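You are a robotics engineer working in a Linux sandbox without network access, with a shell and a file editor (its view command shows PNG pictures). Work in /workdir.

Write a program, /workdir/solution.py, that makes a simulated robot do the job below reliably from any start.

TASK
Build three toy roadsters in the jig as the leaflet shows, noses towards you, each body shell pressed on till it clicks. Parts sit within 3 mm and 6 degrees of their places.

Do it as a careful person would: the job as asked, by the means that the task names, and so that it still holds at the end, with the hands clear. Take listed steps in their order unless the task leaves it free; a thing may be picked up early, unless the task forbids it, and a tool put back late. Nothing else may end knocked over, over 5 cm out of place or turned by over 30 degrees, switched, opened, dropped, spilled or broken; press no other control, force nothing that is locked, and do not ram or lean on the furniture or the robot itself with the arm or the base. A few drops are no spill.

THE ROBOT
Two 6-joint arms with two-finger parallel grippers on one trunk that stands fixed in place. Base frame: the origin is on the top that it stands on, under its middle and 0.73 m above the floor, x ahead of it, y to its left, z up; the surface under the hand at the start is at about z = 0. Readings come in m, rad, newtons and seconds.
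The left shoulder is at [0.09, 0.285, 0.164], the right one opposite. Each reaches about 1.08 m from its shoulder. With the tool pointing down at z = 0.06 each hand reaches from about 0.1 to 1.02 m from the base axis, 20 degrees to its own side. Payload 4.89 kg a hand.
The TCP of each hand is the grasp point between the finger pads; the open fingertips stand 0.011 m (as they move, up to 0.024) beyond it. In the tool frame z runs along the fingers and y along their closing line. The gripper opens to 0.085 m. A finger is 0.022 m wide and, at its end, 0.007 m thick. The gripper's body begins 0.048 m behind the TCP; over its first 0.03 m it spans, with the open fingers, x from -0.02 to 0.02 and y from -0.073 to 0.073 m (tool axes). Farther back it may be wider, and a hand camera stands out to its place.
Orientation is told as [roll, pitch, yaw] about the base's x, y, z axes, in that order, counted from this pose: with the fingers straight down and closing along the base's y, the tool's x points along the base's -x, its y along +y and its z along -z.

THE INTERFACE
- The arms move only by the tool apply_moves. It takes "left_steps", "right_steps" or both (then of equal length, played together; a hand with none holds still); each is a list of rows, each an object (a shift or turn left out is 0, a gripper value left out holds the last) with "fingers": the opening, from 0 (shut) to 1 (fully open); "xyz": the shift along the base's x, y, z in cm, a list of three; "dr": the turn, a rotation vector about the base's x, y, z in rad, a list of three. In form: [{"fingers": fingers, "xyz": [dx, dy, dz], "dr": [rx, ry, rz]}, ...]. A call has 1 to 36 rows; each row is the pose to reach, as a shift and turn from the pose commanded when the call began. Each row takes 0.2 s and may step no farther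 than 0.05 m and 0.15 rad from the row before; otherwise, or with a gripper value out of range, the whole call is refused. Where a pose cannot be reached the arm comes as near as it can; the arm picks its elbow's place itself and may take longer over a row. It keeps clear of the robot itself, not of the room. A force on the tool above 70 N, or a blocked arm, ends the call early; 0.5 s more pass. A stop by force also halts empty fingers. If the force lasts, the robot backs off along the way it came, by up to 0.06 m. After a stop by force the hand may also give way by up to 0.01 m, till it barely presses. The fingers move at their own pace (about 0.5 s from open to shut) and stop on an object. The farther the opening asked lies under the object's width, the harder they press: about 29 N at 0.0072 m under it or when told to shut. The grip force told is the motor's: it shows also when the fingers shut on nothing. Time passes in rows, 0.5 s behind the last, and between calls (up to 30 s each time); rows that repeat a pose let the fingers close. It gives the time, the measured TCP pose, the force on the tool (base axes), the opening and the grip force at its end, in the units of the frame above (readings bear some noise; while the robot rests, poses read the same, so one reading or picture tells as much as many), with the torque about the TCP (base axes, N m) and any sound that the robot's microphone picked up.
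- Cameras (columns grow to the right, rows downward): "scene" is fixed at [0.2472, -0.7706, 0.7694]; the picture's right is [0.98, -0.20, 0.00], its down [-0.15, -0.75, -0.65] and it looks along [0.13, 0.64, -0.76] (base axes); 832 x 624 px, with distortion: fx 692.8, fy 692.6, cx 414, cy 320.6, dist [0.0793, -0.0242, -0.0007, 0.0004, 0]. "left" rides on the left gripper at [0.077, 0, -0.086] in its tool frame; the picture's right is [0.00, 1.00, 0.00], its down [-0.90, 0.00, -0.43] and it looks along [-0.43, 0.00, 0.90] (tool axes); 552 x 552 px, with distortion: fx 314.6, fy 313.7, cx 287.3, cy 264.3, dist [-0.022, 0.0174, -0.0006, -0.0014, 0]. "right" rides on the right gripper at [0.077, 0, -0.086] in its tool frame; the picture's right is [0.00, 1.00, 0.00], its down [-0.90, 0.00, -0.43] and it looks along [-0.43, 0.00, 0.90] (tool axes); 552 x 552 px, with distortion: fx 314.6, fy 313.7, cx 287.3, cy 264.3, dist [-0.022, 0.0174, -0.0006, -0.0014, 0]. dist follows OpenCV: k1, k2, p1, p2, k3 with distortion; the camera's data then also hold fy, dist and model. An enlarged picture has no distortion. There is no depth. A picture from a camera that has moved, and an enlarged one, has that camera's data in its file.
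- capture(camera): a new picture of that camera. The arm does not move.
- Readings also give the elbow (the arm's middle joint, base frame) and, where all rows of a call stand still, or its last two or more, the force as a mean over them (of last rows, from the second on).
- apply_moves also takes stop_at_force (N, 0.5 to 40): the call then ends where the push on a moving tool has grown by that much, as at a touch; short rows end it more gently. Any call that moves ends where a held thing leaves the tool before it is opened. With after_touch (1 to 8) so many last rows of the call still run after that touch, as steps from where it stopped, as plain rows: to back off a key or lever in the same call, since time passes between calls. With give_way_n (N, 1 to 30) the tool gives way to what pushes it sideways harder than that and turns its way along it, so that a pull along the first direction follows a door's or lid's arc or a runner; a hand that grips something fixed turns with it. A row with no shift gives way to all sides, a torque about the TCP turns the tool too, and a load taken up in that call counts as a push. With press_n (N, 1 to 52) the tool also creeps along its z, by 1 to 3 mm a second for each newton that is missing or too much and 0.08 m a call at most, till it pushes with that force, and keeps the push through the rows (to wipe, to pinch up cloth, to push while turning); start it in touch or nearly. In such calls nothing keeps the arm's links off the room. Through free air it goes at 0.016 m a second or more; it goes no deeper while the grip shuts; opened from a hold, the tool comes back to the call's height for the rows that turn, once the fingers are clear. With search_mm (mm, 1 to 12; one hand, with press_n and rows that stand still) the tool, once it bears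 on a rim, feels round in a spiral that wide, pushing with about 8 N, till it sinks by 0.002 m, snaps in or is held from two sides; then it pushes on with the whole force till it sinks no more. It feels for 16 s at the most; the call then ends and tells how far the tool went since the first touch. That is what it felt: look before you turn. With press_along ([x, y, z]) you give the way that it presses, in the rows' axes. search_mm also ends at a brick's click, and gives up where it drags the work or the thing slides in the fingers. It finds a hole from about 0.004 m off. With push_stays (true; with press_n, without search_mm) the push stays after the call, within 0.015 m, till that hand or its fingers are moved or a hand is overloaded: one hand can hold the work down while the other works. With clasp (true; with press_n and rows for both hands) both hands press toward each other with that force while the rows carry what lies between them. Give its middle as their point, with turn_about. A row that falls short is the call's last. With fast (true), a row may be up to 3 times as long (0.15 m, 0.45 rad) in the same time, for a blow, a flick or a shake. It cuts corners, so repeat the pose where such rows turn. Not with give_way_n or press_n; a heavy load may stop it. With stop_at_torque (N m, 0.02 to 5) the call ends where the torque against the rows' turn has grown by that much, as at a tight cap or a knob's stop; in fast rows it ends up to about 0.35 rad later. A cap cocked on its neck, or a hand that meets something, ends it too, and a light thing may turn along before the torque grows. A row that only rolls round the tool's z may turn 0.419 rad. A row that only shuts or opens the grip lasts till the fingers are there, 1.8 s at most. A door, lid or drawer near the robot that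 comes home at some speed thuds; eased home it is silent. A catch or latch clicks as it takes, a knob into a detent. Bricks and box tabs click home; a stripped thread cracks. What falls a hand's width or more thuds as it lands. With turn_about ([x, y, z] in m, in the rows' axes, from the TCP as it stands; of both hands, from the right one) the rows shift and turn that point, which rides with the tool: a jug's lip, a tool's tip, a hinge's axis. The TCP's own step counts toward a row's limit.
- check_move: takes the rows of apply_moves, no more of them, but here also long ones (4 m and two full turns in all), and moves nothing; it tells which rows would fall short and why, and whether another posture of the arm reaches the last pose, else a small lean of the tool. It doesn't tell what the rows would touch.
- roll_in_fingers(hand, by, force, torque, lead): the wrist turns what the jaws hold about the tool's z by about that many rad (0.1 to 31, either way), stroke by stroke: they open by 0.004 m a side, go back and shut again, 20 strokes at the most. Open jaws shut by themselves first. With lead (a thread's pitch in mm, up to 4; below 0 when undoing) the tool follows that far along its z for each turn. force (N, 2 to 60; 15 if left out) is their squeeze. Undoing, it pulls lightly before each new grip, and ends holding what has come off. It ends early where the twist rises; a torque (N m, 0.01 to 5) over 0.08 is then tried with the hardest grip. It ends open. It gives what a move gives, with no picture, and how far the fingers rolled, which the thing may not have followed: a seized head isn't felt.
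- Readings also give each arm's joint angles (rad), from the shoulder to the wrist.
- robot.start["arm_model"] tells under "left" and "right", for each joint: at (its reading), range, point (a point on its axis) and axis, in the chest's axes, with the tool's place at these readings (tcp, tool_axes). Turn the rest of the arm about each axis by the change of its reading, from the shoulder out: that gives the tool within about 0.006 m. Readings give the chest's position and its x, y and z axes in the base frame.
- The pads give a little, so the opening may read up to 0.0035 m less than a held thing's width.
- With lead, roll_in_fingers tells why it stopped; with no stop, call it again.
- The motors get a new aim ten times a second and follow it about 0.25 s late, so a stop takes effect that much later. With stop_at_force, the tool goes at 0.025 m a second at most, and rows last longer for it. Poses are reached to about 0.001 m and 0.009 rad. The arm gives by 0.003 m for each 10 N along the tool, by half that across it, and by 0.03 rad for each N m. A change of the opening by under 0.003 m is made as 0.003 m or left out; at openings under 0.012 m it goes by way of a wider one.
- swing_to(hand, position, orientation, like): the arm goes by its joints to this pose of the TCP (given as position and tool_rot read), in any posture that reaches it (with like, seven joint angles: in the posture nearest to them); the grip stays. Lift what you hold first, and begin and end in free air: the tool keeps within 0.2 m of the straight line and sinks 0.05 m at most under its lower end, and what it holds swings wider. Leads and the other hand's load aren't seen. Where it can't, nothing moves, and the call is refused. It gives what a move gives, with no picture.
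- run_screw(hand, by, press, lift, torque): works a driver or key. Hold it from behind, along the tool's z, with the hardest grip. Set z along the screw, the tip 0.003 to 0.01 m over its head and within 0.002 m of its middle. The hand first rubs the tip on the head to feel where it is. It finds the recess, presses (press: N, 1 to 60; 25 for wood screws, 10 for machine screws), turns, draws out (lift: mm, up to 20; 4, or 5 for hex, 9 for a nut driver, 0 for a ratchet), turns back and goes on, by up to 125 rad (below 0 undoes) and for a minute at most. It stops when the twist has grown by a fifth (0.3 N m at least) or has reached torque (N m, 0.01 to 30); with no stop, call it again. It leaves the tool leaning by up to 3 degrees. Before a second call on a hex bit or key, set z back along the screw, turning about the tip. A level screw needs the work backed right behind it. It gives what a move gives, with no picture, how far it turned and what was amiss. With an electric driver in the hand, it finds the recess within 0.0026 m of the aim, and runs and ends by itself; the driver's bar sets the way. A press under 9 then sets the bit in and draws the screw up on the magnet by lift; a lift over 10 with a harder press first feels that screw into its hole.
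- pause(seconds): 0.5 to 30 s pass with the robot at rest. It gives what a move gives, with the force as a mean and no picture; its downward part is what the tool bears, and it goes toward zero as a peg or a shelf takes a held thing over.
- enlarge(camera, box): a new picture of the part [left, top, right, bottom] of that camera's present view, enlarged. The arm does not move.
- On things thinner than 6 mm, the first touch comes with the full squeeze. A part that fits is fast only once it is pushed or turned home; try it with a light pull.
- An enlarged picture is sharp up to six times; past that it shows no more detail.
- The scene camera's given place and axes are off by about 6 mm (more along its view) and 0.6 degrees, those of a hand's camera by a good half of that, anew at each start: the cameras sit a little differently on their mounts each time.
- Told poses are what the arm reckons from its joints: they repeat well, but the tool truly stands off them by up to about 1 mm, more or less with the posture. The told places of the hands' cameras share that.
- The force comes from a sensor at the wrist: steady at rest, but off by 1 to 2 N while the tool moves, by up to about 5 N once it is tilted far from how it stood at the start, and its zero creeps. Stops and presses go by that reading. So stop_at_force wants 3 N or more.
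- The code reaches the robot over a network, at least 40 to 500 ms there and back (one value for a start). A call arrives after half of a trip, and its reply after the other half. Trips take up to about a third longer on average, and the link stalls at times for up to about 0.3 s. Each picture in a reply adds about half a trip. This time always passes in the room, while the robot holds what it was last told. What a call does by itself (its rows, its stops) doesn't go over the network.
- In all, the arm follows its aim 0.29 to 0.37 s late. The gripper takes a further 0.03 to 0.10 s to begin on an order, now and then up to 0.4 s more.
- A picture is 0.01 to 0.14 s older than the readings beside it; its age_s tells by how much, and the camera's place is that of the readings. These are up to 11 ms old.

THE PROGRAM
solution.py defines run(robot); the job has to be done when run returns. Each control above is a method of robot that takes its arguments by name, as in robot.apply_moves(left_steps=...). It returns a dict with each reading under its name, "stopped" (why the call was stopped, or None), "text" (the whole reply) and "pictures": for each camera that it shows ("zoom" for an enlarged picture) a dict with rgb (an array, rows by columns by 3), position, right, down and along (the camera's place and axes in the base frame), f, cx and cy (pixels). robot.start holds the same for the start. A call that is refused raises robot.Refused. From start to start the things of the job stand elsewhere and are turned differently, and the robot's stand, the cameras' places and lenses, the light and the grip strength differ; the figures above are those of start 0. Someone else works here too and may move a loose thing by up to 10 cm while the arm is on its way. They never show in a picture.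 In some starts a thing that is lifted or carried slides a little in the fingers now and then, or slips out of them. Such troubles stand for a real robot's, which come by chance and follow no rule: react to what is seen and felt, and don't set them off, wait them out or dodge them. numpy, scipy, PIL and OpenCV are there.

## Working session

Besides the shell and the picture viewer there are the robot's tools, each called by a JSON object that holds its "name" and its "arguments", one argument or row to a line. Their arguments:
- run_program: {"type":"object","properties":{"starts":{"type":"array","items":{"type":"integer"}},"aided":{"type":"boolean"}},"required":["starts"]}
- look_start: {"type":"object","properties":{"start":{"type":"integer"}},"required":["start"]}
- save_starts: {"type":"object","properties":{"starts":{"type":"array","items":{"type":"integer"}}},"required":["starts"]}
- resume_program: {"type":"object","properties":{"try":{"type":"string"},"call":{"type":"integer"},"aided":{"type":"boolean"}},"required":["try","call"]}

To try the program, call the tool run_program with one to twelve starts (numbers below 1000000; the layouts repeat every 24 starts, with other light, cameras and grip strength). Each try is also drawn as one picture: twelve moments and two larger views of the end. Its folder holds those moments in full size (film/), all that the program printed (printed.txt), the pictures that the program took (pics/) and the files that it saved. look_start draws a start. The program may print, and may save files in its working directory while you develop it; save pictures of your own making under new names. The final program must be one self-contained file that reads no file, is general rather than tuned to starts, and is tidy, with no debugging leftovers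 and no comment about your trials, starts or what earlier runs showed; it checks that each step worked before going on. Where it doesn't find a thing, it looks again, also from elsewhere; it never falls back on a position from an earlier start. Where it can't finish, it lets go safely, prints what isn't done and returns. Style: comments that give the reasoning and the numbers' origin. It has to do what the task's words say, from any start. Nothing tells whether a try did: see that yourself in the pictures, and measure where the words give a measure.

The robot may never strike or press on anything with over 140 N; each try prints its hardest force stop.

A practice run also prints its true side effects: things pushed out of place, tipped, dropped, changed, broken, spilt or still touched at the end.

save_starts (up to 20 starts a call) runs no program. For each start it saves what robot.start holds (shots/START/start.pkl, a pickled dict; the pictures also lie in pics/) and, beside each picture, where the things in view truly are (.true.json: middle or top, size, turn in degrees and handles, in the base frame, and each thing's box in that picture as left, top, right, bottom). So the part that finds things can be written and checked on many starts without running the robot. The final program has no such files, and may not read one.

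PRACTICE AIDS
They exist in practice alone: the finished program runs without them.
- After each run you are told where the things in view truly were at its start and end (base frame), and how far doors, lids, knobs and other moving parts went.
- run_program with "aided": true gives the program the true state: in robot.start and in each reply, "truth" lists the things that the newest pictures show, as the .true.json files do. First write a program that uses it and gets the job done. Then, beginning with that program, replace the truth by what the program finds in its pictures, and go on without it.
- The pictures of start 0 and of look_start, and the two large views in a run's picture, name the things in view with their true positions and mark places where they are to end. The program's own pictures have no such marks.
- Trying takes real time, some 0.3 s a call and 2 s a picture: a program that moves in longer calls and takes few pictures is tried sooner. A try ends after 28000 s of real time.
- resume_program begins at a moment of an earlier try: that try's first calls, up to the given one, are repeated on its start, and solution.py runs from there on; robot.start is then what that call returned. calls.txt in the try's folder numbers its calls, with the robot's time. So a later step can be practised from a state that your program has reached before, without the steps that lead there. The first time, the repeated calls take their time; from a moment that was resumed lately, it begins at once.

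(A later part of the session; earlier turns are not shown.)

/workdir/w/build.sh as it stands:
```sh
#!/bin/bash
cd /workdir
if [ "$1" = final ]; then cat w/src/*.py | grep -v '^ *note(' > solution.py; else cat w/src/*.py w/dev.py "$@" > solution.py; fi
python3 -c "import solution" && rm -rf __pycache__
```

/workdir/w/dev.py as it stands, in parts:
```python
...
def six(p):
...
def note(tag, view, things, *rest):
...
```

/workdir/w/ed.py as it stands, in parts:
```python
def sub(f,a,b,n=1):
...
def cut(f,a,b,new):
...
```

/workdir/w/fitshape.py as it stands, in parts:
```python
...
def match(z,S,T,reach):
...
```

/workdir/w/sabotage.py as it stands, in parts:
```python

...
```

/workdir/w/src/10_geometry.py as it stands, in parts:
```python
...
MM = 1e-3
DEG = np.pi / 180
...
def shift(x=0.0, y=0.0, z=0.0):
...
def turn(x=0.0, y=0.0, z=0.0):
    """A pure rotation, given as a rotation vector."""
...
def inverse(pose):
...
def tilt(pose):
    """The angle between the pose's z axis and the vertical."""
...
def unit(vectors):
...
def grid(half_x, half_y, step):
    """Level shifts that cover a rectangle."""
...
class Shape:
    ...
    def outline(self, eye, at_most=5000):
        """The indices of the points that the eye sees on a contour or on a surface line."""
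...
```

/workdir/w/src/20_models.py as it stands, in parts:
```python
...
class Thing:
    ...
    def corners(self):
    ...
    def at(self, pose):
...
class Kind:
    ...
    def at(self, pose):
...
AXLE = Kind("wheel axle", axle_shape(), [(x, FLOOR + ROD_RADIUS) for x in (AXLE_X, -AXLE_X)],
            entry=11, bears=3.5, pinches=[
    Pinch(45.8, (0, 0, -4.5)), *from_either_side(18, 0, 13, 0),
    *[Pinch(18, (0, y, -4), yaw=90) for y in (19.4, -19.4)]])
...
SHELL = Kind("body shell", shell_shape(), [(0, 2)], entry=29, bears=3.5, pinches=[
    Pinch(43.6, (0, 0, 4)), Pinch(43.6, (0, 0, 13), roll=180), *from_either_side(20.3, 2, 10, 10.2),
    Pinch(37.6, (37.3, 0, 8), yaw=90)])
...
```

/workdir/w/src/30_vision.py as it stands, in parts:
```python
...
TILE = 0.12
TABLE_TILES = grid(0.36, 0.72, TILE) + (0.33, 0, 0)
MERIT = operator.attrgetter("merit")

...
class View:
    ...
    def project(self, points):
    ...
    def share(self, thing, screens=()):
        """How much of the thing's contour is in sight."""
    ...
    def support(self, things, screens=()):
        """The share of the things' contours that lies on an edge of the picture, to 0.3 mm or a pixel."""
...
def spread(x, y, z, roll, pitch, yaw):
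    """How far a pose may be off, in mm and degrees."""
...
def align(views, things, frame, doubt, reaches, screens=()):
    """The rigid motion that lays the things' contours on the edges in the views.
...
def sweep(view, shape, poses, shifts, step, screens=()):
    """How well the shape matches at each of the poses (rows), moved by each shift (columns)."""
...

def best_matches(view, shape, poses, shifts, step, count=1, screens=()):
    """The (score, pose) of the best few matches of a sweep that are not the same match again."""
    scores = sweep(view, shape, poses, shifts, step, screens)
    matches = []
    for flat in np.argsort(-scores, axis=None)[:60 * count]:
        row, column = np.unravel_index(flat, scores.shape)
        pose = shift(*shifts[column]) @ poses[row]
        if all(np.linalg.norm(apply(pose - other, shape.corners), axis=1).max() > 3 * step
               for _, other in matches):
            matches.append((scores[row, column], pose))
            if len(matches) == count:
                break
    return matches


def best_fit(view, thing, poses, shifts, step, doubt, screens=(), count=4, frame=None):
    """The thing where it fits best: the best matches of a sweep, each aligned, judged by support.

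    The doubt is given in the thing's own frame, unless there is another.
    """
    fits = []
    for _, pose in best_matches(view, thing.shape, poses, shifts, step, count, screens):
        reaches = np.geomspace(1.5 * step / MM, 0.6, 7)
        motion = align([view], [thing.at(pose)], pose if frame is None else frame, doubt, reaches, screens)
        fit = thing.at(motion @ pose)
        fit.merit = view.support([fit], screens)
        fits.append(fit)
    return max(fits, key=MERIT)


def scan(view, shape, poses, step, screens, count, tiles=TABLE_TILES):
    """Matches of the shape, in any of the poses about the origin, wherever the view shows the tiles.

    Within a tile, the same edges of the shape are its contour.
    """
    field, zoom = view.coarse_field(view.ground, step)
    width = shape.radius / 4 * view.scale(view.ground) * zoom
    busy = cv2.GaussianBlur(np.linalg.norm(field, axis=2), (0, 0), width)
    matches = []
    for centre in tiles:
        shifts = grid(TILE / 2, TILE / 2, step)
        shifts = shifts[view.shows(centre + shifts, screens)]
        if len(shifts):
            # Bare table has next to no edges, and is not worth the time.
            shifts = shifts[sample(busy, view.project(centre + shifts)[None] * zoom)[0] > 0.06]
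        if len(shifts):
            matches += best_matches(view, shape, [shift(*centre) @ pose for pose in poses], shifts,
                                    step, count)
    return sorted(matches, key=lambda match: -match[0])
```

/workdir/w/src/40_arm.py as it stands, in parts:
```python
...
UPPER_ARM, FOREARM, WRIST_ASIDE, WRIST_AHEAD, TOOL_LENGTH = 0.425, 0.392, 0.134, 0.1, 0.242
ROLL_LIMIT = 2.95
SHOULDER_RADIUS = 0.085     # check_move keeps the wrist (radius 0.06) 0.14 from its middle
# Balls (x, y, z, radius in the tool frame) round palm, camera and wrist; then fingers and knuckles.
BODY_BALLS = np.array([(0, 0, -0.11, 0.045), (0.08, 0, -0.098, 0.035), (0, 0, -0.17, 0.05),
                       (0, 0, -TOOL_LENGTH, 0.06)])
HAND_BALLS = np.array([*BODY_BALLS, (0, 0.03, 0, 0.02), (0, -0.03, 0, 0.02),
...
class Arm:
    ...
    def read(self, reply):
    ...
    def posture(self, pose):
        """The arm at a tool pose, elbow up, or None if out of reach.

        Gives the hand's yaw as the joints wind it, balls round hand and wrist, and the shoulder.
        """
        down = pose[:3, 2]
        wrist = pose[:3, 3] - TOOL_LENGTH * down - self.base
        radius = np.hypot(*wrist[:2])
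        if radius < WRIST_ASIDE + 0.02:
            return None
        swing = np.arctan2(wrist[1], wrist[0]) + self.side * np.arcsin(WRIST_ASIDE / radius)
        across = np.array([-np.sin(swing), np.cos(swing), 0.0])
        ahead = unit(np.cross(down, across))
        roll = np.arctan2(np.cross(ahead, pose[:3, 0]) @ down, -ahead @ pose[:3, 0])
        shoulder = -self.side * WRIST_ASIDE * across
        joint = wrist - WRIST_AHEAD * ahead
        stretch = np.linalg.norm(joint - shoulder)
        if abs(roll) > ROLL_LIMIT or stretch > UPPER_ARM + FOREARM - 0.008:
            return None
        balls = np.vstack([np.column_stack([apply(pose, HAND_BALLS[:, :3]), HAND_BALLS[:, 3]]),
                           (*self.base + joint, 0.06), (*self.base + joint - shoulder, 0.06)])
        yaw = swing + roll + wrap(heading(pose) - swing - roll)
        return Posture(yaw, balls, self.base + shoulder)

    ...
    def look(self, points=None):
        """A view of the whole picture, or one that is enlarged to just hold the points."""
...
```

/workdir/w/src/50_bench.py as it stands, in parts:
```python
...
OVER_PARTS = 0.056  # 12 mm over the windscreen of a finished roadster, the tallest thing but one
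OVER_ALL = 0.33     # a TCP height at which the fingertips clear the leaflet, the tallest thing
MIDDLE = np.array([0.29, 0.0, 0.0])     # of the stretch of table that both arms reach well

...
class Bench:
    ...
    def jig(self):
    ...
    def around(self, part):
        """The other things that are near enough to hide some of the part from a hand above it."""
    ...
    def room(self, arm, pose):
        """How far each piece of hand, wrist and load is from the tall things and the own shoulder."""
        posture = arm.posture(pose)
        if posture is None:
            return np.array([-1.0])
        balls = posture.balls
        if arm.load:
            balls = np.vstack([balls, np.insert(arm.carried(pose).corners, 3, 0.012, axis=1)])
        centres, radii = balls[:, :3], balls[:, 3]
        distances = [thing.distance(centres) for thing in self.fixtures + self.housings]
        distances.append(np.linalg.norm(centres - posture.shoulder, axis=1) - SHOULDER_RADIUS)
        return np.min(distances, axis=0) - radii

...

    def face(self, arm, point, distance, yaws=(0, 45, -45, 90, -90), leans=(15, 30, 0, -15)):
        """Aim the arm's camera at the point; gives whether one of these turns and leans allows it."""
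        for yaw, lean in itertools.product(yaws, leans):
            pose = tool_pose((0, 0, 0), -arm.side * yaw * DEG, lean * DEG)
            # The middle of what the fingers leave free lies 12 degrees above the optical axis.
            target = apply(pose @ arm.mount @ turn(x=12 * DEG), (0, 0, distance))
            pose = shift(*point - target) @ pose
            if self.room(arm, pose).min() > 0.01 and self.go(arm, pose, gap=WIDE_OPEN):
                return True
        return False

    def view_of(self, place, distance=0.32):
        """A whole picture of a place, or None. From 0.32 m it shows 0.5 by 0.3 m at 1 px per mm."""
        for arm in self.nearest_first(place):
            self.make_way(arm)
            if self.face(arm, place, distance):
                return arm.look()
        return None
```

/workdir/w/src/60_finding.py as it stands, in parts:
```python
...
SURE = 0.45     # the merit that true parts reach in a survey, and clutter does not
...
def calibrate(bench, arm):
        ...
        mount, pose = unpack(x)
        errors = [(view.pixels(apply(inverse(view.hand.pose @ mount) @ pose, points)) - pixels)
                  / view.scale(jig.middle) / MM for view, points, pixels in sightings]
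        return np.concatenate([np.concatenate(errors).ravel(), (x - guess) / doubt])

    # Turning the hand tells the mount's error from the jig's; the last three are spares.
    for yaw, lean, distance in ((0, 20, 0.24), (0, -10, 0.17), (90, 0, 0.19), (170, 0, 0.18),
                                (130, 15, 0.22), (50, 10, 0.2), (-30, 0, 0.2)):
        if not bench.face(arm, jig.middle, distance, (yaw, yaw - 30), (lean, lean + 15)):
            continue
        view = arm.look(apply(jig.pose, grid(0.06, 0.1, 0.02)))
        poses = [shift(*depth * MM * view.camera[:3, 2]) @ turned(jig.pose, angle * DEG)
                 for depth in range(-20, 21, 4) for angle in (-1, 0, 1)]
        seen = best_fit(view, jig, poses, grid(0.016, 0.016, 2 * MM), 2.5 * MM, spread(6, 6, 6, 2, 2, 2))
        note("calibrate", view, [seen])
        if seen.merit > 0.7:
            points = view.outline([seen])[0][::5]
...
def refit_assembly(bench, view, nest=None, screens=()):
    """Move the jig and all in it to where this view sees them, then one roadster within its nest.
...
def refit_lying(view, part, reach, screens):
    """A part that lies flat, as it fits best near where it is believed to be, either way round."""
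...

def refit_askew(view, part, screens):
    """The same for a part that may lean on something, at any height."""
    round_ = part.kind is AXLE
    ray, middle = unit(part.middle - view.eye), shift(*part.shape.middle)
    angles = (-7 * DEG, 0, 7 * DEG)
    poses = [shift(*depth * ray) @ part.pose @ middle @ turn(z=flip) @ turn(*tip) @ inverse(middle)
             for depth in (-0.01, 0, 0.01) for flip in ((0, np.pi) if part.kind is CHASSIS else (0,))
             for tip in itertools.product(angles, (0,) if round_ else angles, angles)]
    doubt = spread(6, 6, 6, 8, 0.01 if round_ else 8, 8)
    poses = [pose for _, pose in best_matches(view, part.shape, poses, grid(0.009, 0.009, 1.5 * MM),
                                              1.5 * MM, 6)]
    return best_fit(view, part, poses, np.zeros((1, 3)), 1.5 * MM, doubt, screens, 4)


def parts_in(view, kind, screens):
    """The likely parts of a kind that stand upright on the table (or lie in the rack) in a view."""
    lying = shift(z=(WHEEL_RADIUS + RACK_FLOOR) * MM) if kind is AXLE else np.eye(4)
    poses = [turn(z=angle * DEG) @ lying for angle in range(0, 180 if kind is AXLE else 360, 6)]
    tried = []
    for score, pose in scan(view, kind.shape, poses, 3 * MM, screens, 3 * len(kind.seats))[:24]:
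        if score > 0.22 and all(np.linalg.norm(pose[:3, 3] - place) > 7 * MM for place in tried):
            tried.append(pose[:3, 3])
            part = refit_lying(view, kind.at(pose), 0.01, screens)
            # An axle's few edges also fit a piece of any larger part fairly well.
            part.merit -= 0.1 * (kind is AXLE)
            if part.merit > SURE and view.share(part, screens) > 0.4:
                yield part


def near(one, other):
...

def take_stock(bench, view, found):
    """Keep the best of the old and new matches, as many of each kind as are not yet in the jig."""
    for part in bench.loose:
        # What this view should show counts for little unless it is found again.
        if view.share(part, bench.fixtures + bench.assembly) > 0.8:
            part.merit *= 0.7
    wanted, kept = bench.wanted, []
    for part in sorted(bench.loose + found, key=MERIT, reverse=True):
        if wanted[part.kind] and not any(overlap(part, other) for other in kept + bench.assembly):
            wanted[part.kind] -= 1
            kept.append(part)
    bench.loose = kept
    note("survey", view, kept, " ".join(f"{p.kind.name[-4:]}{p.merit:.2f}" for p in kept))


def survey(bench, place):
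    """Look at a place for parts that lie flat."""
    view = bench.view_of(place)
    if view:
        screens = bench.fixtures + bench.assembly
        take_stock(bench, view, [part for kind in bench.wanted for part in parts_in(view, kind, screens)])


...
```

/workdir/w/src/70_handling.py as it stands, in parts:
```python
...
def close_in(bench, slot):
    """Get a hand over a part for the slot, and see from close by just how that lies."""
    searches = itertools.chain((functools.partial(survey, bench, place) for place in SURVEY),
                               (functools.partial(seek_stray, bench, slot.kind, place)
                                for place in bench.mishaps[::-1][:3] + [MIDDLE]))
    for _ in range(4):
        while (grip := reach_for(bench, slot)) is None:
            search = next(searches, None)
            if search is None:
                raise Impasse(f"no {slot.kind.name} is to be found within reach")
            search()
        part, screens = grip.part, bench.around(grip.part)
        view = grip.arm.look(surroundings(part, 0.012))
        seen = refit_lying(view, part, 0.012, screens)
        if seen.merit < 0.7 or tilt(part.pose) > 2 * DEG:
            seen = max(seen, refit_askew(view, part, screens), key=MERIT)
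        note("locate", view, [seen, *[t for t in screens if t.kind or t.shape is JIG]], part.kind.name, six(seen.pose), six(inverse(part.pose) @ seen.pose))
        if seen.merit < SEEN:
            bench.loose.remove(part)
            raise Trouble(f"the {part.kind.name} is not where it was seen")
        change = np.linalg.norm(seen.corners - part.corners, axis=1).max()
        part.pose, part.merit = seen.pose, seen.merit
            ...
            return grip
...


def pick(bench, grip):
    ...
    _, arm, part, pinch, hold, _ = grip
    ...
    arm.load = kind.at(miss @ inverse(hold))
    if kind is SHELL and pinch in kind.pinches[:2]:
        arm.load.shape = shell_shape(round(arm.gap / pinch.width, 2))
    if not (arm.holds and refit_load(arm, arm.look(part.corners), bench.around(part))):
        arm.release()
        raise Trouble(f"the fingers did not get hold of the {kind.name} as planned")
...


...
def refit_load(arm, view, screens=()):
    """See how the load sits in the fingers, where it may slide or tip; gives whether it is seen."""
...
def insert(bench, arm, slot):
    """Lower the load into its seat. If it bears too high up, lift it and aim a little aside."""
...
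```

View /workdir/w/a.png

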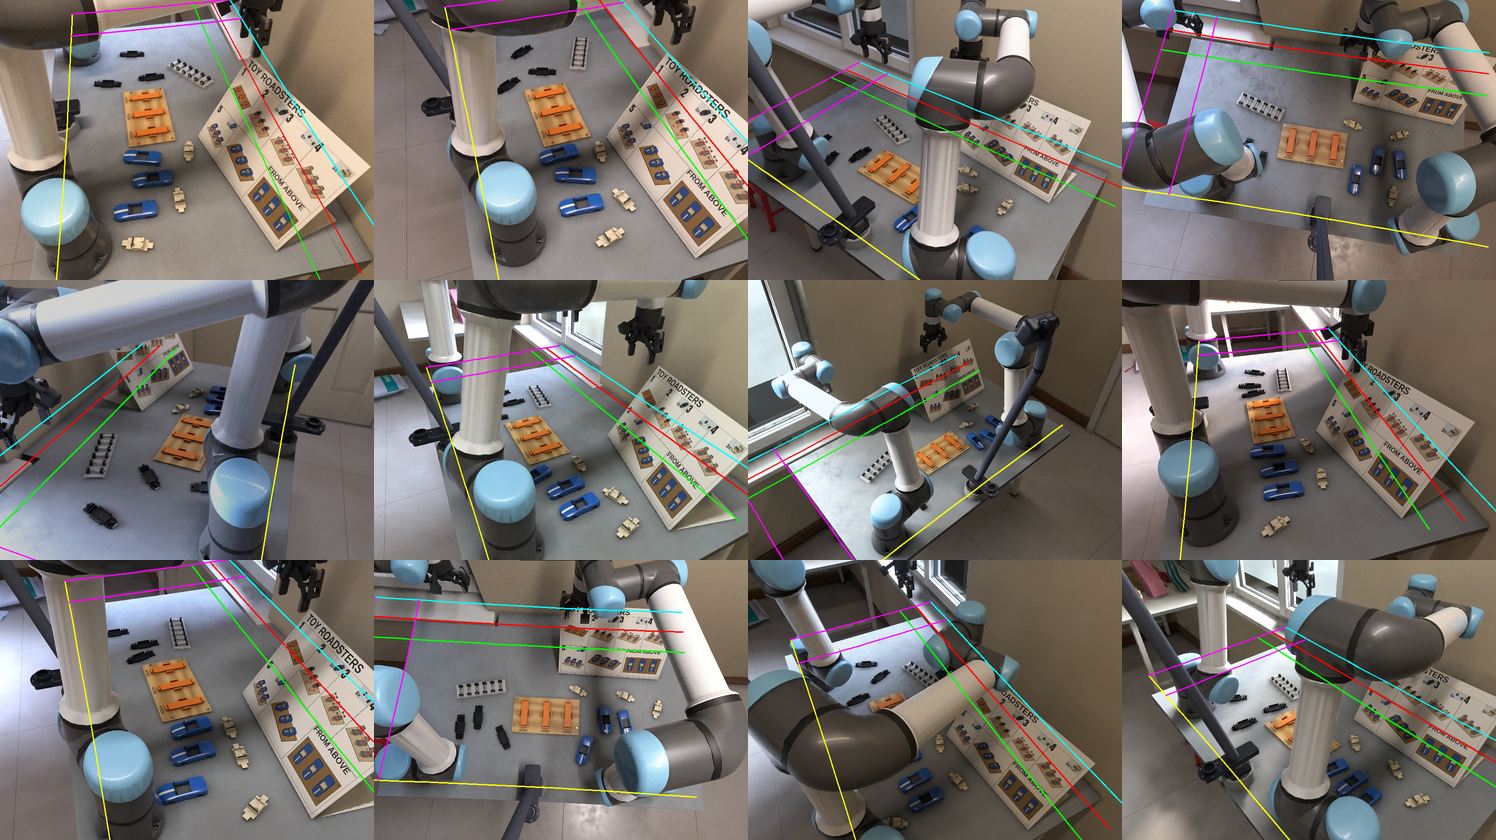

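```bash
cd /workdir; cat w/ed.py; cat > /tmp/e1.py <<'E'
import sys,re; sys.path.insert(0,'/workdir/w'); from ed import *
sub('30','''def best_matches(view, shape, poses, shifts, step, count=1, screens=()):
    """The (score, pose) of the best few matches of a sweep that are not the same match again."""
    scores = sweep(view, shape, poses, shifts, step, screens)''','''def best_matches(views, shape, poses, shifts, step, count, screens=()):
    """The (score, pose) of the best few matches of a sweep that are not the same match again."""
    scores = np.mean([sweep(view, shape, poses, shifts, step, screens) for view in views], axis=0)''')
sub('30','def best_fit(view, thing,','def best_fit(views, thing,')
sub('30','best_matches(view, thing.shape, poses, shifts, step, count, screens)','best_matches(views, thing.shape, poses, shifts, step, count, screens)')
sub('30','motion = align([view], [thing.at(pose)]','motion = align(views, [thing.at(pose)]')
sub('30','fit.merit = view.support([fit], screens)','fit.merit = np.mean([view.support([fit], screens) for view in views])')
sub('30','matches += best_matches(view, shape,','matches += best_matches([view], shape,')
sub('30','MERIT = operator','IN_PLACE = np.zeros((1, 3))    # the shifts of a sweep that does not shift\nMERIT = operator')
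for f in ('60_finding','70_handling'):
    p=f'/workdir/w/src/{f}.py'; s=open(p).read()
    s=s.replace('best_fit(view,','best_fit([view],').replace('best_matches(view,','best_matches([view],').replace('np.zeros((1, 3))','IN_PLACE')
    open(p,'w').write(s)
cut('60','def refit_askew','def parts_in','''def refit_askew(views, part, screens):
    """The same for a part that may lean on something, at any height."""
    round_ = part.kind is AXLE
    ray, middle = unit(part.middle - views[0].eye), shift(*part.shape.middle)
    angles = (-7 * DEG, 0, 7 * DEG)
    poses = [part.pose @ middle @ turn(*tip) @ inverse(middle)
             for tip in itertools.product(angles, (0,) if round_ else angles, angles)]
    shifts = np.concatenate([grid(0.006, 0.006, 1.5 * MM) + depth * MM * ray for depth in range(-6, 7, 3)])
    doubt = spread(5, 5, 5, 8, 0.01 if round_ else 8, 8)
    poses = [pose for _, pose in best_matches(views, part.shape, poses, shifts, 1.5 * MM, 4)]
    return best_fit(views, part, poses, IN_PLACE, 1.5 * MM, doubt, screens, 3)


''')
cut('60','def take_stock','    wanted, kept','''def take_stock(bench, view, kinds, found):
    """Keep the best of the old and new matches, as many of each kind as are not yet in the jig."""
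    for part in bench.loose:
        # What was sought and should be in sight counts for little unless it is found again.
        if part.kind in kinds and view.share(part, bench.fixtures + bench.assembly) > 0.8:
            part.merit *= 0.7
''')
cut('60','        screens = bench.fixtures + bench.assembly\n        take_stock',None,'''        screens, kinds = bench.fixtures + bench.assembly, bench.wanted
        take_stock(bench, view, kinds, [part for kind in kinds for part in parts_in(view, kind, screens)])


def lookalikes(part, eye):
    """The part's pose, and those with nearly the same contour: end for end, and mirrored in depth."""
    ray = unit(part.middle - eye)
    mirror = np.eye(4)
    mirror[:3, :3] -= 2 * np.outer(ray, ray)
    axes = shift(*-part.pose[:3, 3]) @ part.pose
    return [shift(*part.middle) @ facing @ turn(z=flip) @ shift(*-part.shape.middle)
            for facing in (axes, mirror @ axes @ np.diag([1, -1, 1, 1])) for flip in (0, np.pi)]


def stray_guesses(views, kind, place):
    """Rough poses for a part within 0.12 m of a place, however it lies; the likeliest first."""
    round_ = kind is AXLE
    poses = [turn(z=yaw * DEG) @ turn(y=pitch * DEG) @ turn(x=roll * DEG) @ shift(*-kind.shape.middle)
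             for yaw in range(0, 360, 9) for pitch in ((0,) if round_ else (-18, 0, 18))
             for roll in (range(0, 91, 10) if round_ else range(0, 360, 18))]
    # In the first view, the lowest corner is taken to be 8 mm up, between table and nests.
    poses = [shift(z=0.008 - kind.at(pose).corners[:, 2].min()) @ pose for pose in poses]
    tiles = place + grid(TILE / 2, TILE / 2, TILE / 2)[[0, 2, 6, 8]]
    matches = []
    for _, pose in scan(views[0], kind.shape, poses, 3.5 * MM, (), 20, tiles)[:50]:
        # The second view then tells where along the first one's ray the part is.
        part = kind.at(pose)
        ray = unit(part.middle - views[0].eye)
        shifts = np.concatenate([grid(0.002, 0.002, 0.002) + depth * MM * ray for depth in range(-33, 16, 3)])
        matches += best_matches(views, kind.shape, lookalikes(part, views[0].eye), shifts, 3 * MM, 2)
    return [kind.at(pose) for _, pose in sorted(matches, key=lambda match: -match[0])]


def strays_in(views, kind, place, believed, known):
    """The likely parts of a kind near a place, from where some are believed to be and from a search."""
    for view in views:
        view.explained = view.project(view.outline(known)[0])
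    for part in believed + stray_guesses(views, kind, place)[:16]:
        screens = [thing for thing in known if near(part, thing)]
        part = refit_askew(views, part, ())
        if part.merit > 0.3:
            part = refit_askew(views, part, screens)
            part.merit *= min(1.0, 0.4 + min(view.share(part, screens) for view in views))
        if part.merit > SURE and part.corners[:, 2].min() > -3 * MM:
            yield part


def seek_stray(bench, kind, place):
    """Look closely, from above and from 30 degrees aside, at a place where a part may have fallen."""
    views = [bench.view_of(place, 0.24, leans) for leans in ((15, 22, 8), (-15, 45, -25))]
    if all(views):
        refit_assembly(bench, views[-1])
        known = bench.assembly + [part for part in bench.loose if part.kind is not kind]
        believed = [part for part in bench.loose if part.kind is kind
                    and all(view.share(part, bench.fixtures) > 0.7 for view in views)]
        found = list(strays_in(views, kind, place, believed, known))
        note("stray0", views[0], believed + known, len(believed))
        note("stray", views[1], sorted(found, key=MERIT)[::-1][:1] + known, kind.name, place / MM, *[x for p in sorted(found, key=MERIT)[::-1][:2] for x in (p.merit, six(p.pose))])
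        bench.loose = [part for part in bench.loose if part not in believed]
        take_stock(bench, views[0], (), found)
''')
sub('50','''    def face(self, arm, point, distance, yaws=(0, 45, -45, 90, -90), leans=(15, 30, 0, -15)):''','''    def face(self, arm, point, distance, leans=FROM_ABOVE, yaws=(0, 45, -45, 90, -90)):''')
sub('50','''def view_of(self, place, distance=0.32):''','''def view_of(self, place, distance=0.32, leans=FROM_ABOVE):''')
sub('50','self.face(arm, place, distance)','self.face(arm, place, distance, leans)')
sub('50','MIDDLE = np','''WALL = 0.68         # the window sill behind the table begins at x = 0.70
FROM_ABOVE = (15, 30, 0, -15)   # leans in degrees; at 15, a hand's camera looks straight down
MIDDLE = np''')
sub('60','distance, (yaw, yaw - 30), (lean, lean + 15))','distance, (lean, lean + 15), (yaw, yaw - 30))')
sub('50','''        return np.min(distances, axis=0) - radii''','''        distances.append(WALL - centres[:, 0])
        # The wrist's joints are drums, whose rims stand up to 0.025 out of their balls.
        distances.append(np.where(radii < WRIST_RADIUS, np.inf, centres[:, 2] - OVER_PARTS - 0.025))
        return np.min(distances, axis=0) - radii''')
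sub('40','''SHOULDER_RADIUS = 0.085     # check_move keeps the wrist (radius 0.06) 0.14 from its middle''','''WRIST_RADIUS, SHOULDER_RADIUS = 0.06, 0.085     # check_move keeps their middles 0.14 apart''')
sub('40','(0, 0, -TOOL_LENGTH, 0.06)','(0, 0, -TOOL_LENGTH, WRIST_RADIUS)')
sub('40','''(*self.base + joint, 0.06), (*self.base + joint - shoulder, 0.06)])''','''(*self.base + joint, WRIST_RADIUS),
                           (*self.base + joint - shoulder, WRIST_RADIUS)])''')
sub('70','''        seen = refit_lying(view, part, 0.012, screens)
        if seen.merit < 0.7 or tilt(part.pose) > 2 * DEG:
            seen = max(seen, refit_askew(view, part, screens), key=MERIT)
''','''        fits = [refit_lying(view, part, 0.012, screens)] if tilt(part.pose) < 3 * DEG else []
        if not fits or fits[0].merit < 0.65:
            fits.append(refit_askew([view], part, screens))
        seen = max(fits, key=MERIT)
''')
sub('70','''    if not (arm.holds and refit_load(arm, arm.look(part.corners), bench.around(part))):
''','''    # A part that is only to be laid down again need not sit exactly.
    if not (arm.holds and (pinch is not kind.pinches[0]
                           or refit_load(arm, arm.look(part.corners), bench.around(part)))):
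''')
sub('70','if kind is SHELL and pinch in kind.pinches[:2]:','if pinch is SHELL.pinches[0]:')
E
python3 /tmp/e1.py; w/build.sh w/sabotage.py
```

```text
def sub(f,a,b,n=1):
    import glob
    p=glob.glob('/workdir/w/src/'+f+'*')[0]; s=open(p).read(); assert a in s,(f,a); open(p,'w').write(s.replace(a,b,n))
def cut(f,a,b,new):
    import glob
    p=glob.glob('/workdir/w/src/'+f+'*')[0]; s=open(p).read(); i=s.index(a); j=len(s) if b is None else s.index(b,i); open(p,'w').write(s[:i]+new+s[j:])
```

{"name": "run_program", "arguments": {
  "starts": [4,5,8,10,12,13],
  "aided": true
}}

```text
start 4: the program ran to its end; ended at 1230 s after 474 calls; force stops 0; side effects: none; picture: runs/014_start4/film.png
truly, at the start (base frame, m): roadster chassis middle [0.272, 0.26, 0.007], turned -93.0 degrees; wheel axle middle [0.486, 0.345, 0.013], turned -18.0 degrees; wheel axle middle [0.476, 0.314, 0.013], turned -18.0 degrees; seat tub middle [0.438, -0.124, 0.013], turned 10.0 degrees; roadster chassis middle [0.179, 0.331, 0.007], turned -76.0 degrees; wheel axle middle [0.466, 0.284, 0.013], turned -18.0 degrees; wheel axle middle [0.456, 0.253, 0.013], turned -18.0 degrees; seat tub middle [0.365, -0.167, 0.013], turned 28.0 degrees; roadster chassis middle [0.233, 0.433, 0.007], turned -77.0 degrees; wheel axle middle [0.446, 0.223, 0.013], turned -18.0 degrees; wheel axle middle [0.436, 0.192, 0.013], turned -18.0 degrees; seat tub middle [0.373, -0.314, 0.013], turned -93.0 degrees; body shell middle [0.147, -0.095, 0.015], turned -99.0 degrees; body shell middle [0.193, -0.295, 0.015], turned -93.0 degrees; roadster leaflet middle [0.598, -0.223, 0.133], turned -97.0 degrees; axle rack middle [0.461, 0.269, 0.004], turned -108.0 degrees
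truly, at the end (base frame, m): roadster chassis middle [0.294, -0.096, 0.01], turned -48.0 degrees; wheel axle middle [0.486, 0.344, 0.013], turned -18.0 degrees; wheel axle middle [0.236, -0.018, 0.015], turned -89.0 degrees; seat tub middle [0.438, -0.124, 0.013], turned 10.0 degrees; roadster chassis middle [0.281, 0.158, 0.021], turned -90.0 degrees; wheel axle middle [0.257, -0.019, 0.015], turned -90.0 degrees; wheel axle middle [0.431, 0.06, 0.009], turned -91.0 degrees; seat tub middle [0.365, -0.167, 0.013], turned 28.0 degrees; roadster chassis middle [0.281, 0.069, 0.021], turned -90.0 degrees; wheel axle middle [0.429, -0.031, 0.009], turned -91.0 degrees; wheel axle middle [0.291, -0.255, 0.009], turned -90.0 degrees; seat tub middle [0.373, -0.314, 0.013], turned -93.0 degrees; body shell middle [0.147, -0.095, 0.015], turned -99.0 degrees; body shell middle [0.147, -0.188, 0.015], turned -87.0 degrees; body shell middle [0.193, -0.295, 0.015], turned -93.0 degrees
Trying again: the chassis slipped out of the fingers.
Trying again: the chassis slipped out of the fingers.
Trying again: the wheel axle slipped out of the fingers.
Trying again: the wheel axle of roadster 1 does not go in.
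Trying again: the wheel axle slipped out of the fingers.
Trying again: the wheel axle of roadster 1 does not go in.
Trying again: the wheel axle of roadster 1 does not go in.
Trying again: the fingers did not get hold of the wheel axle as planned.
Trying again: the wheel axle of roadster 1 is not in its seat.
Trying again: the wheel axle of roadster 1 does not go in.
Trying again: the wheel axle of roadster 1 does not go in.
Trying again: the wheel axle of roadster 1 does not go in.
Stopped: the wheel axle of roadster 1 failed 10 times.
Not done: the wheel axle of roadster 1 is not in; the wheel axle of roadster 2 is not in; the wheel axle of roadster 2 is not in; the wheel axle of roadster 3 is not in; the wheel axle of roadster 3 is not in; the seat tub of roadster 1 is not in; the seat tub of roadster 2 is not in; the seat tub of roadster 3 is not in; the body shell of roadster 1 is not in; the body shell of roadster 2 is not in; the body shell of roadster 3 is not in.
END 1230s sim, 2033s real

start 5: the program ran to its end; ended at 695 s after 344 calls; force stops 0; side effects: none; picture: runs/014_start5/film.png
truly, at the start (base frame, m): roadster chassis middle [0.174, 0.245, 0.007], turned -59.0 degrees; wheel axle middle [0.438, 0.408, 0.013], turned -11.0 degrees; wheel axle middle [0.432, 0.376, 0.013], turned -11.0 degrees; seat tub middle [0.359, -0.159, 0.013], turned 20.0 degrees; roadster chassis middle [0.29, 0.337, 0.007], turned -73.0 degrees; wheel axle middle [0.425, 0.345, 0.013], turned -11.0 degrees; wheel axle middle [0.419, 0.314, 0.013], turned -11.0 degrees; seat tub middle [0.358, -0.261, 0.013], turned 7.0 degrees; roadster chassis middle [0.256, 0.415, 0.007], turned -88.0 degrees; wheel axle middle [0.413, 0.282,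 0.013], turned -11.0 degrees; wheel axle middle [0.407, 0.251, 0.013], turned -11.0 degrees; seat tub middle [0.331, -0.358, 0.013], turned -105.0 degrees; body shell middle [0.239, -0.128, 0.015], turned -91.0 degrees; body shell middle [0.249, -0.198, 0.015], turned -84.0 degrees; body shell middle [0.189, -0.279, 0.015], turned -106.0 degrees; roadster leaflet middle [0.575, -0.274, 0.133], turned -106.0 degrees
truly, at the end (base frame, m): roadster chassis middle [0.281, 0.07, 0.021], turned -90.0 degrees; wheel axle middle [0.316, 0.157, 0.018], turned -90.0 degrees; wheel axle middle [0.315, 0.071, 0.018], turned -90.0 degrees; seat tub middle [0.282, -0.018, 0.03], turned -90.0 degrees; roadster chassis middle [0.281, -0.018, 0.021], turned -90.0 degrees; wheel axle middle [0.316, -0.018, 0.018], turned -90.0 degrees; wheel axle middle [0.249, 0.07, 0.018], turned -90.0 degrees; seat tub middle [0.282, 0.07, 0.03], turned -90.0 degrees; roadster chassis middle [0.282, 0.158, 0.021], turned -90.0 degrees; wheel axle middle [0.25, -0.018, 0.018], turned -90.0 degrees; wheel axle middle [0.25, 0.157, 0.018], turned -90.0 degrees; seat tub middle [0.282, 0.157, 0.03], turned -90.0 degrees; body shell middle [0.281, 0.07, 0.031], turned -90.0 degrees; body shell middle [0.281, -0.018, 0.031], turned -90.0 degrees; body shell middle [0.282, 0.158, 0.031], turned -90.0 degrees
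Trying again: the body shell has slid so that the fingers would be in its way.
Trying again: the body shell has slid so that the fingers would be in its way.
Three roadsters stand in the jig.
END 695s sim, 1197s real

start 8: the program ran to its end; ended at 1773 s after 683 calls; force stops 0; side effects: none; picture: runs/014_start8/film.png
truly, at the start (base frame, m): roadster chassis middle [0.16, 0.254, 0.007], turned -72.0 degrees; wheel axle middle [0.485, 0.312, 0.013], turned 19.0 degrees; wheel axle middle [0.495, 0.281, 0.013], turned 19.0 degrees; seat tub middle [0.37, -0.089, 0.013], turned -34.0 degrees; roadster chassis middle [0.332, 0.273, 0.007], turned -131.0 degrees; wheel axle middle [0.505, 0.251, 0.013], turned 19.0 degrees; wheel axle middle [0.516, 0.221, 0.013], turned 19.0 degrees; seat tub middle [0.351, -0.222, 0.013], turned -26.0 degrees; roadster chassis middle [0.39, 0.434, 0.007], turned -107.0 degrees; wheel axle middle [0.526, 0.191, 0.013], turned 19.0 degrees; wheel axle middle [0.537, 0.16, 0.013], turned 19.0 degrees; body shell middle [0.228, -0.126, 0.015], turned -78.0 degrees; body shell middle [0.24, -0.2, 0.015], turned -92.0 degrees; body shell middle [0.246, -0.271, 0.015], turned -88.0 degrees; roadster leaflet middle [0.564, -0.249, 0.133], turned -99.0 degrees; axle rack middle [0.511, 0.236, 0.004], turned -71.0 degrees
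truly, at the end (base frame, m): roadster chassis middle [0.281, 0.158, 0.021], turned -90.0 degrees; wheel axle middle [0.315, 0.07, 0.018], turned -90.0 degrees; wheel axle middle [0.315, -0.017, 0.018], turned -90.0 degrees; seat tub middle [0.282, 0.07, 0.03], turned -90.0 degrees; roadster chassis middle [0.281, -0.018, 0.021], turned -90.0 degrees; wheel axle middle [0.248, 0.07, 0.018], turned -90.0 degrees; wheel axle middle [0.249, 0.158, 0.018], turned -90.0 degrees; seat tub middle [0.282, -0.017, 0.03], turned -90.0 degrees; roadster chassis middle [0.281, 0.07, 0.021], turned -90.0 degrees; wheel axle middle [0.315, 0.158, 0.018], turned 90.0 degrees; wheel axle middle [0.249, -0.018, 0.018], turned -90.0 degrees; seat tub middle [0.282, 0.158, 0.03], turned -90.0 degrees; body shell middle [0.281, -0.018, 0.032], turned -90.0 degrees; body shell middle [0.284, -0.017, 0.051], turned -90.0 degrees; body shell middle [0.246, -0.271, 0.015], turned -88.0 degrees
Trying again: the wheel axle slipped out of the fingers.
Trying again: the wheel axle slipped out of the fingers.
Trying again: the seat tub slipped out of the fingers.
Trying again: the seat tub slipped out of the fingers.
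Trying again: the seat tub has to be laid down and taken anew.
Trying again: the seat tub slipped out of the fingers.
Trying again: the seat tub has to be laid down and taken anew.
Trying again: the seat tub has to be laid down and taken anew.
Trying again: the body shell slipped out of the fingers.
Trying again: the body shell has slid so that the fingers would be in its way.
Trying again: the body shell slipped out of the fingers.
Trying again: the body shell has slid so that the fingers would be in its way.
Trying again: the body shell of roadster 1 does not go in.
Trying again: the body shell has slid so that the fingers would be in its way.
Trying again: the body shell slipped out of the fingers.
Trying again: the body shell has slid so that the fingers would be in its way.
Trying again: the body shell of roadster 1 does not go in.
Trying again: the body shell has slid so that the fingers would be in its way.
Stopped: the body shell of roadster 1 failed 10 times.
Not done: the body shell of roadster 1 is not in; the body shell of roadster 2 is not in; the body shell of roadster 3 is not in.
END 1773s sim, 3076s real

start 10: the program ran to its end; ended at 909 s after 281 calls; force stops 0; side effects: none; picture: runs/014_start10/film.png
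truly, at the start (base frame, m): roadster chassis middle [0.183, 0.161, 0.007], turned -103.0 degrees; wheel axle middle [0.422, 0.332, 0.013], turned -6.0 degrees; wheel axle middle [0.418, 0.3, 0.013], turned -6.0 degrees; seat tub middle [0.347, -0.232, 0.013], turned -1.0 degrees; roadster chassis middle [0.291, 0.249, 0.007], turned -88.0 degrees; wheel axle middle [0.414, 0.268, 0.013], turned -6.0 degrees; wheel axle middle [0.411, 0.236, 0.013], turned -6.0 degrees; seat tub middle [0.372, -0.397, 0.013], turned 23.0 degrees; roadster chassis middle [0.258, 0.349, 0.007], turned -78.0 degrees; wheel axle middle [0.407, 0.204, 0.013], turned -6.0 degrees; wheel axle middle [0.404, 0.173, 0.013], turned -6.0 degrees; seat tub middle [0.34, -0.497, 0.013], turned -76.0 degrees; body shell middle [0.192, -0.226, 0.015], turned -77.0 degrees; body shell middle [0.26, -0.306, 0.015], turned -89.0 degrees; body shell middle [0.262, -0.384, 0.015], turned -87.0 degrees; roadster leaflet middle [0.571, -0.365, 0.133], turned -103.0 degrees
truly, at the end (base frame, m): roadster chassis middle [0.281, -0.031, 0.021], turned -90.0 degrees; wheel axle middle [0.422, 0.332, 0.013], turned -6.0 degrees; wheel axle middle [0.418, 0.3, 0.013], turned -6.0 degrees; seat tub middle [0.347, -0.232, 0.013], turned -1.0 degrees; roadster chassis middle [0.281, -0.119, 0.021], turned -90.0 degrees; wheel axle middle [0.414, 0.268, 0.013], turned -6.0 degrees; wheel axle middle [0.411, 0.236, 0.013], turned -6.0 degrees; seat tub middle [0.372, -0.397, 0.013], turned 23.0 degrees; roadster chassis middle [0.282, 0.217, 0.007], turned 49.0 degrees; wheel axle middle [0.407, 0.204, 0.013], turned -6.0 degrees; wheel axle middle [0.404, 0.173, 0.013], turned -6.0 degrees; seat tub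 middle [0.34, -0.497, 0.013], turned -76.0 degrees; body shell middle [0.192, -0.226, 0.015], turned -77.0 degrees; body shell middle [0.26, -0.306, 0.015], turned -89.0 degrees; body shell middle [0.262, -0.384, 0.015], turned -87.0 degrees
Trying again: the chassis slipped out of the fingers.
Trying again: the chassis has to be laid down and taken anew.
Trying again: the chassis has to be laid down and taken anew.
Trying again: the chassis has to be laid down and taken anew.
Trying again: the chassis has to be laid down and taken anew.
Trying again: the chassis has to be laid down and taken anew.
Trying again: the chassis has to be laid down and taken anew.
Trying again: the chassis has to be laid down and taken anew.
Trying again: the chassis has to be laid down and taken anew.
Trying again: the chassis has to be laid down and taken anew.
Stopped: the chassis of roadster 3 failed 10 times.
Not done: the chassis of roadster 3 is not in; the wheel axle of roadster 1 is not in; the wheel axle of roadster 1 is not in; the wheel axle of roadster 2 is not in; the wheel axle of roadster 2 is not in; the wheel axle of roadster 3 is not in; the wheel axle of roadster 3 is not in; the seat tub of roadster 1 is not in; the seat tub of roadster 2 is not in; the seat tub of roadster 3 is not in; the body shell of roadster 1 is not in; the body shell of roadster 2 is not in; the body shell of roadster 3 is not in.
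END 909s sim, 1532s real

start 12: the program ran to its end; ended at 1507 s after 569 calls; force stops 0; side effects: none; picture: runs/014_start12/film.png
truly, at the start (base frame, m): wheel axle middle [0.374, 0.328, 0.013], turned 15.0 degrees; wheel axle middle [0.382, 0.297, 0.013], turned 15.0 degrees; seat tub middle [0.326, -0.253, 0.013], turned -19.0 degrees; roadster chassis middle [0.121, 0.228, 0.007], turned -91.0 degrees; wheel axle middle [0.39, 0.266, 0.013], turned 15.0 degrees; wheel axle middle [0.399, 0.235, 0.013], turned 15.0 degrees; seat tub middle [0.405, -0.381, 0.013], turned -5.0 degrees; roadster chassis middle [0.198, 0.308, 0.007], turned -106.0 degrees; wheel axle middle [0.407, 0.204, 0.013], turned 15.0 degrees; wheel axle middle [0.415, 0.173, 0.013], turned 15.0 degrees; body shell middle [0.212, -0.212, 0.015], turned -97.0 degrees; body shell middle [0.186, -0.292, 0.015], turned -78.0 degrees; body shell middle [0.239, -0.384, 0.015], turned -88.0 degrees; roadster leaflet middle [0.567, -0.333, 0.133], turned -88.0 degrees; axle rack middle [0.394, 0.251, 0.004], turned -75.0 degrees
truly, at the end (base frame, m): roadster chassis middle [0.281, -0.118, 0.021], turned -90.0 degrees; wheel axle middle [0.249, -0.118, 0.018], turned -90.0 degrees; wheel axle middle [0.316, -0.118, 0.018], turned -91.0 degrees; seat tub middle [0.321, -0.201, 0.013], turned -90.0 degrees; roadster chassis middle [0.281, 0.058, 0.021], turned -91.0 degrees; wheel axle middle [0.315, -0.03, 0.018], turned -90.0 degrees; wheel axle middle [0.315, 0.057, 0.018], turned -90.0 degrees; seat tub middle [0.283, -0.118, 0.03], turned -89.0 degrees; roadster chassis middle [0.281, -0.03, 0.021], turned -90.0 degrees; wheel axle middle [0.249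, 0.059, 0.018], turned 89.0 degrees; wheel axle middle [0.25, -0.031, 0.018], turned -91.0 degrees; seat tub middle [0.255, -0.499, 0.013], turned -97.0 degrees; body shell middle [0.212, -0.212, 0.015], turned -97.0 degrees; body shell middle [0.186, -0.292, 0.015], turned -78.0 degrees; body shell middle [0.239, -0.384, 0.015], turned -88.0 degrees
Trying again: the chassis slipped out of the fingers.
Trying again: the chassis slipped out of the fingers.
Trying again: the chassis slipped out of the fingers.
Trying again: the chassis slipped out of the fingers.
Trying again: the wheel axle slipped out of the fingers.
Trying again: the seat tub slipped out of the fingers.
Trying again: the seat tub is not where it was seen.
Trying again: the seat tub is not where it was seen.
Trying again: the seat tub of roadster 1 does not go in.
Trying again: the seat tub slipped out of the fingers.
Trying again: the seat tub slipped out of the fingers.
Trying again: the seat tub of roadster 1 does not go in.
Trying again: the seat tub of roadster 1 does not go in.
Trying again: the seat tub slipped out of the fingers.
Trying again: the seat tub slipped out of the fingers.
Stopped: the seat tub of roadster 1 failed 10 times.
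Not done: the seat tub of roadster 1 is not in; the seat tub of roadster 2 is not in; the seat tub of roadster 3 is not in; the body shell of roadster 1 is not in; the body shell of roadster 2 is not in; the body shell of roadster 3 is not in.
END 1507s sim, 2721s real

start 13: the program ran to its end; ended at 1315 s after 515 calls; force stops 0; side effects: none; picture: runs/014_start13/film.png
truly, at the start (base frame, m): wheel axle middle [0.357, 0.349, 0.013], turned 0.0 degrees; wheel axle middle [0.357, 0.317, 0.013], turned 0.0 degrees; seat tub middle [0.356, -0.197, 0.013], turned -1.0 degrees; roadster chassis middle [0.118, 0.183, 0.007], turned -114.0 degrees; wheel axle middle [0.357, 0.285, 0.013], turned 0.0 degrees; wheel axle middle [0.357, 0.253, 0.013], turned 0.0 degrees; seat tub middle [0.361, -0.31, 0.013], turned 5.0 degrees; wheel axle middle [0.356, 0.221, 0.013], turned 0.0 degrees; wheel axle middle [0.356, 0.189, 0.013], turned 0.0 degrees; seat tub middle [0.324, -0.429, 0.013], turned -96.0 degrees; body shell middle [0.257, -0.168, 0.015], turned -77.0 degrees; body shell middle [0.266, -0.261, 0.015], turned -92.0 degrees; body shell middle [0.196, -0.338, 0.015], turned -90.0 degrees; roadster leaflet middle [0.516, -0.316, 0.133], turned -84.0 degrees; axle rack middle [0.357, 0.27, 0.004], turned -90.0 degrees
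truly, at the end (base frame, m): roadster chassis middle [0.281, -0.068, 0.021], turned -90.0 degrees; wheel axle middle [0.249, 0.02, 0.018], turned -91.0 degrees; wheel axle middle [0.315, 0.019, 0.018], turned -91.0 degrees; seat tub middle [0.282, 0.02, 0.03], turned -92.0 degrees; roadster chassis middle [0.281, 0.02, 0.021], turned -91.0 degrees; wheel axle middle [0.25, 0.107, 0.018], turned -90.0 degrees; wheel axle middle [0.316, -0.068, 0.018], turned -90.0 degrees; seat tub middle [0.283, -0.067, 0.03], turned -90.0 degrees; wheel axle middle [0.25, -0.068, 0.018], turned -90.0 degrees; wheel axle middle [0.316, 0.107, 0.018], turned 89.0 degrees; seat tub middle [0.283, 0.108, 0.03], turned -90.0 degrees; body shell middle [0.281, -0.068, 0.031], turned -90.0 degrees; body shell middle [0.281, 0.02, 0.031], turned -91.0 degrees; body shell middle [0.282, 0.108, 0.031], turned -90.0 degrees
Trying again: the chassis slipped out of the fingers.
Trying again: the wheel axle slipped out of the fingers.
Trying again: the wheel axle slipped out of the fingers.
Trying again: the wheel axle slipped out of the fingers.
Trying again: the wheel axle has to be laid down and taken anew.
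Trying again: the wheel axle slipped out of the fingers.
Trying again: the seat tub slipped out of the fingers.
Three roadsters stand in the jig.
END 1315s sim, 2241s real
```

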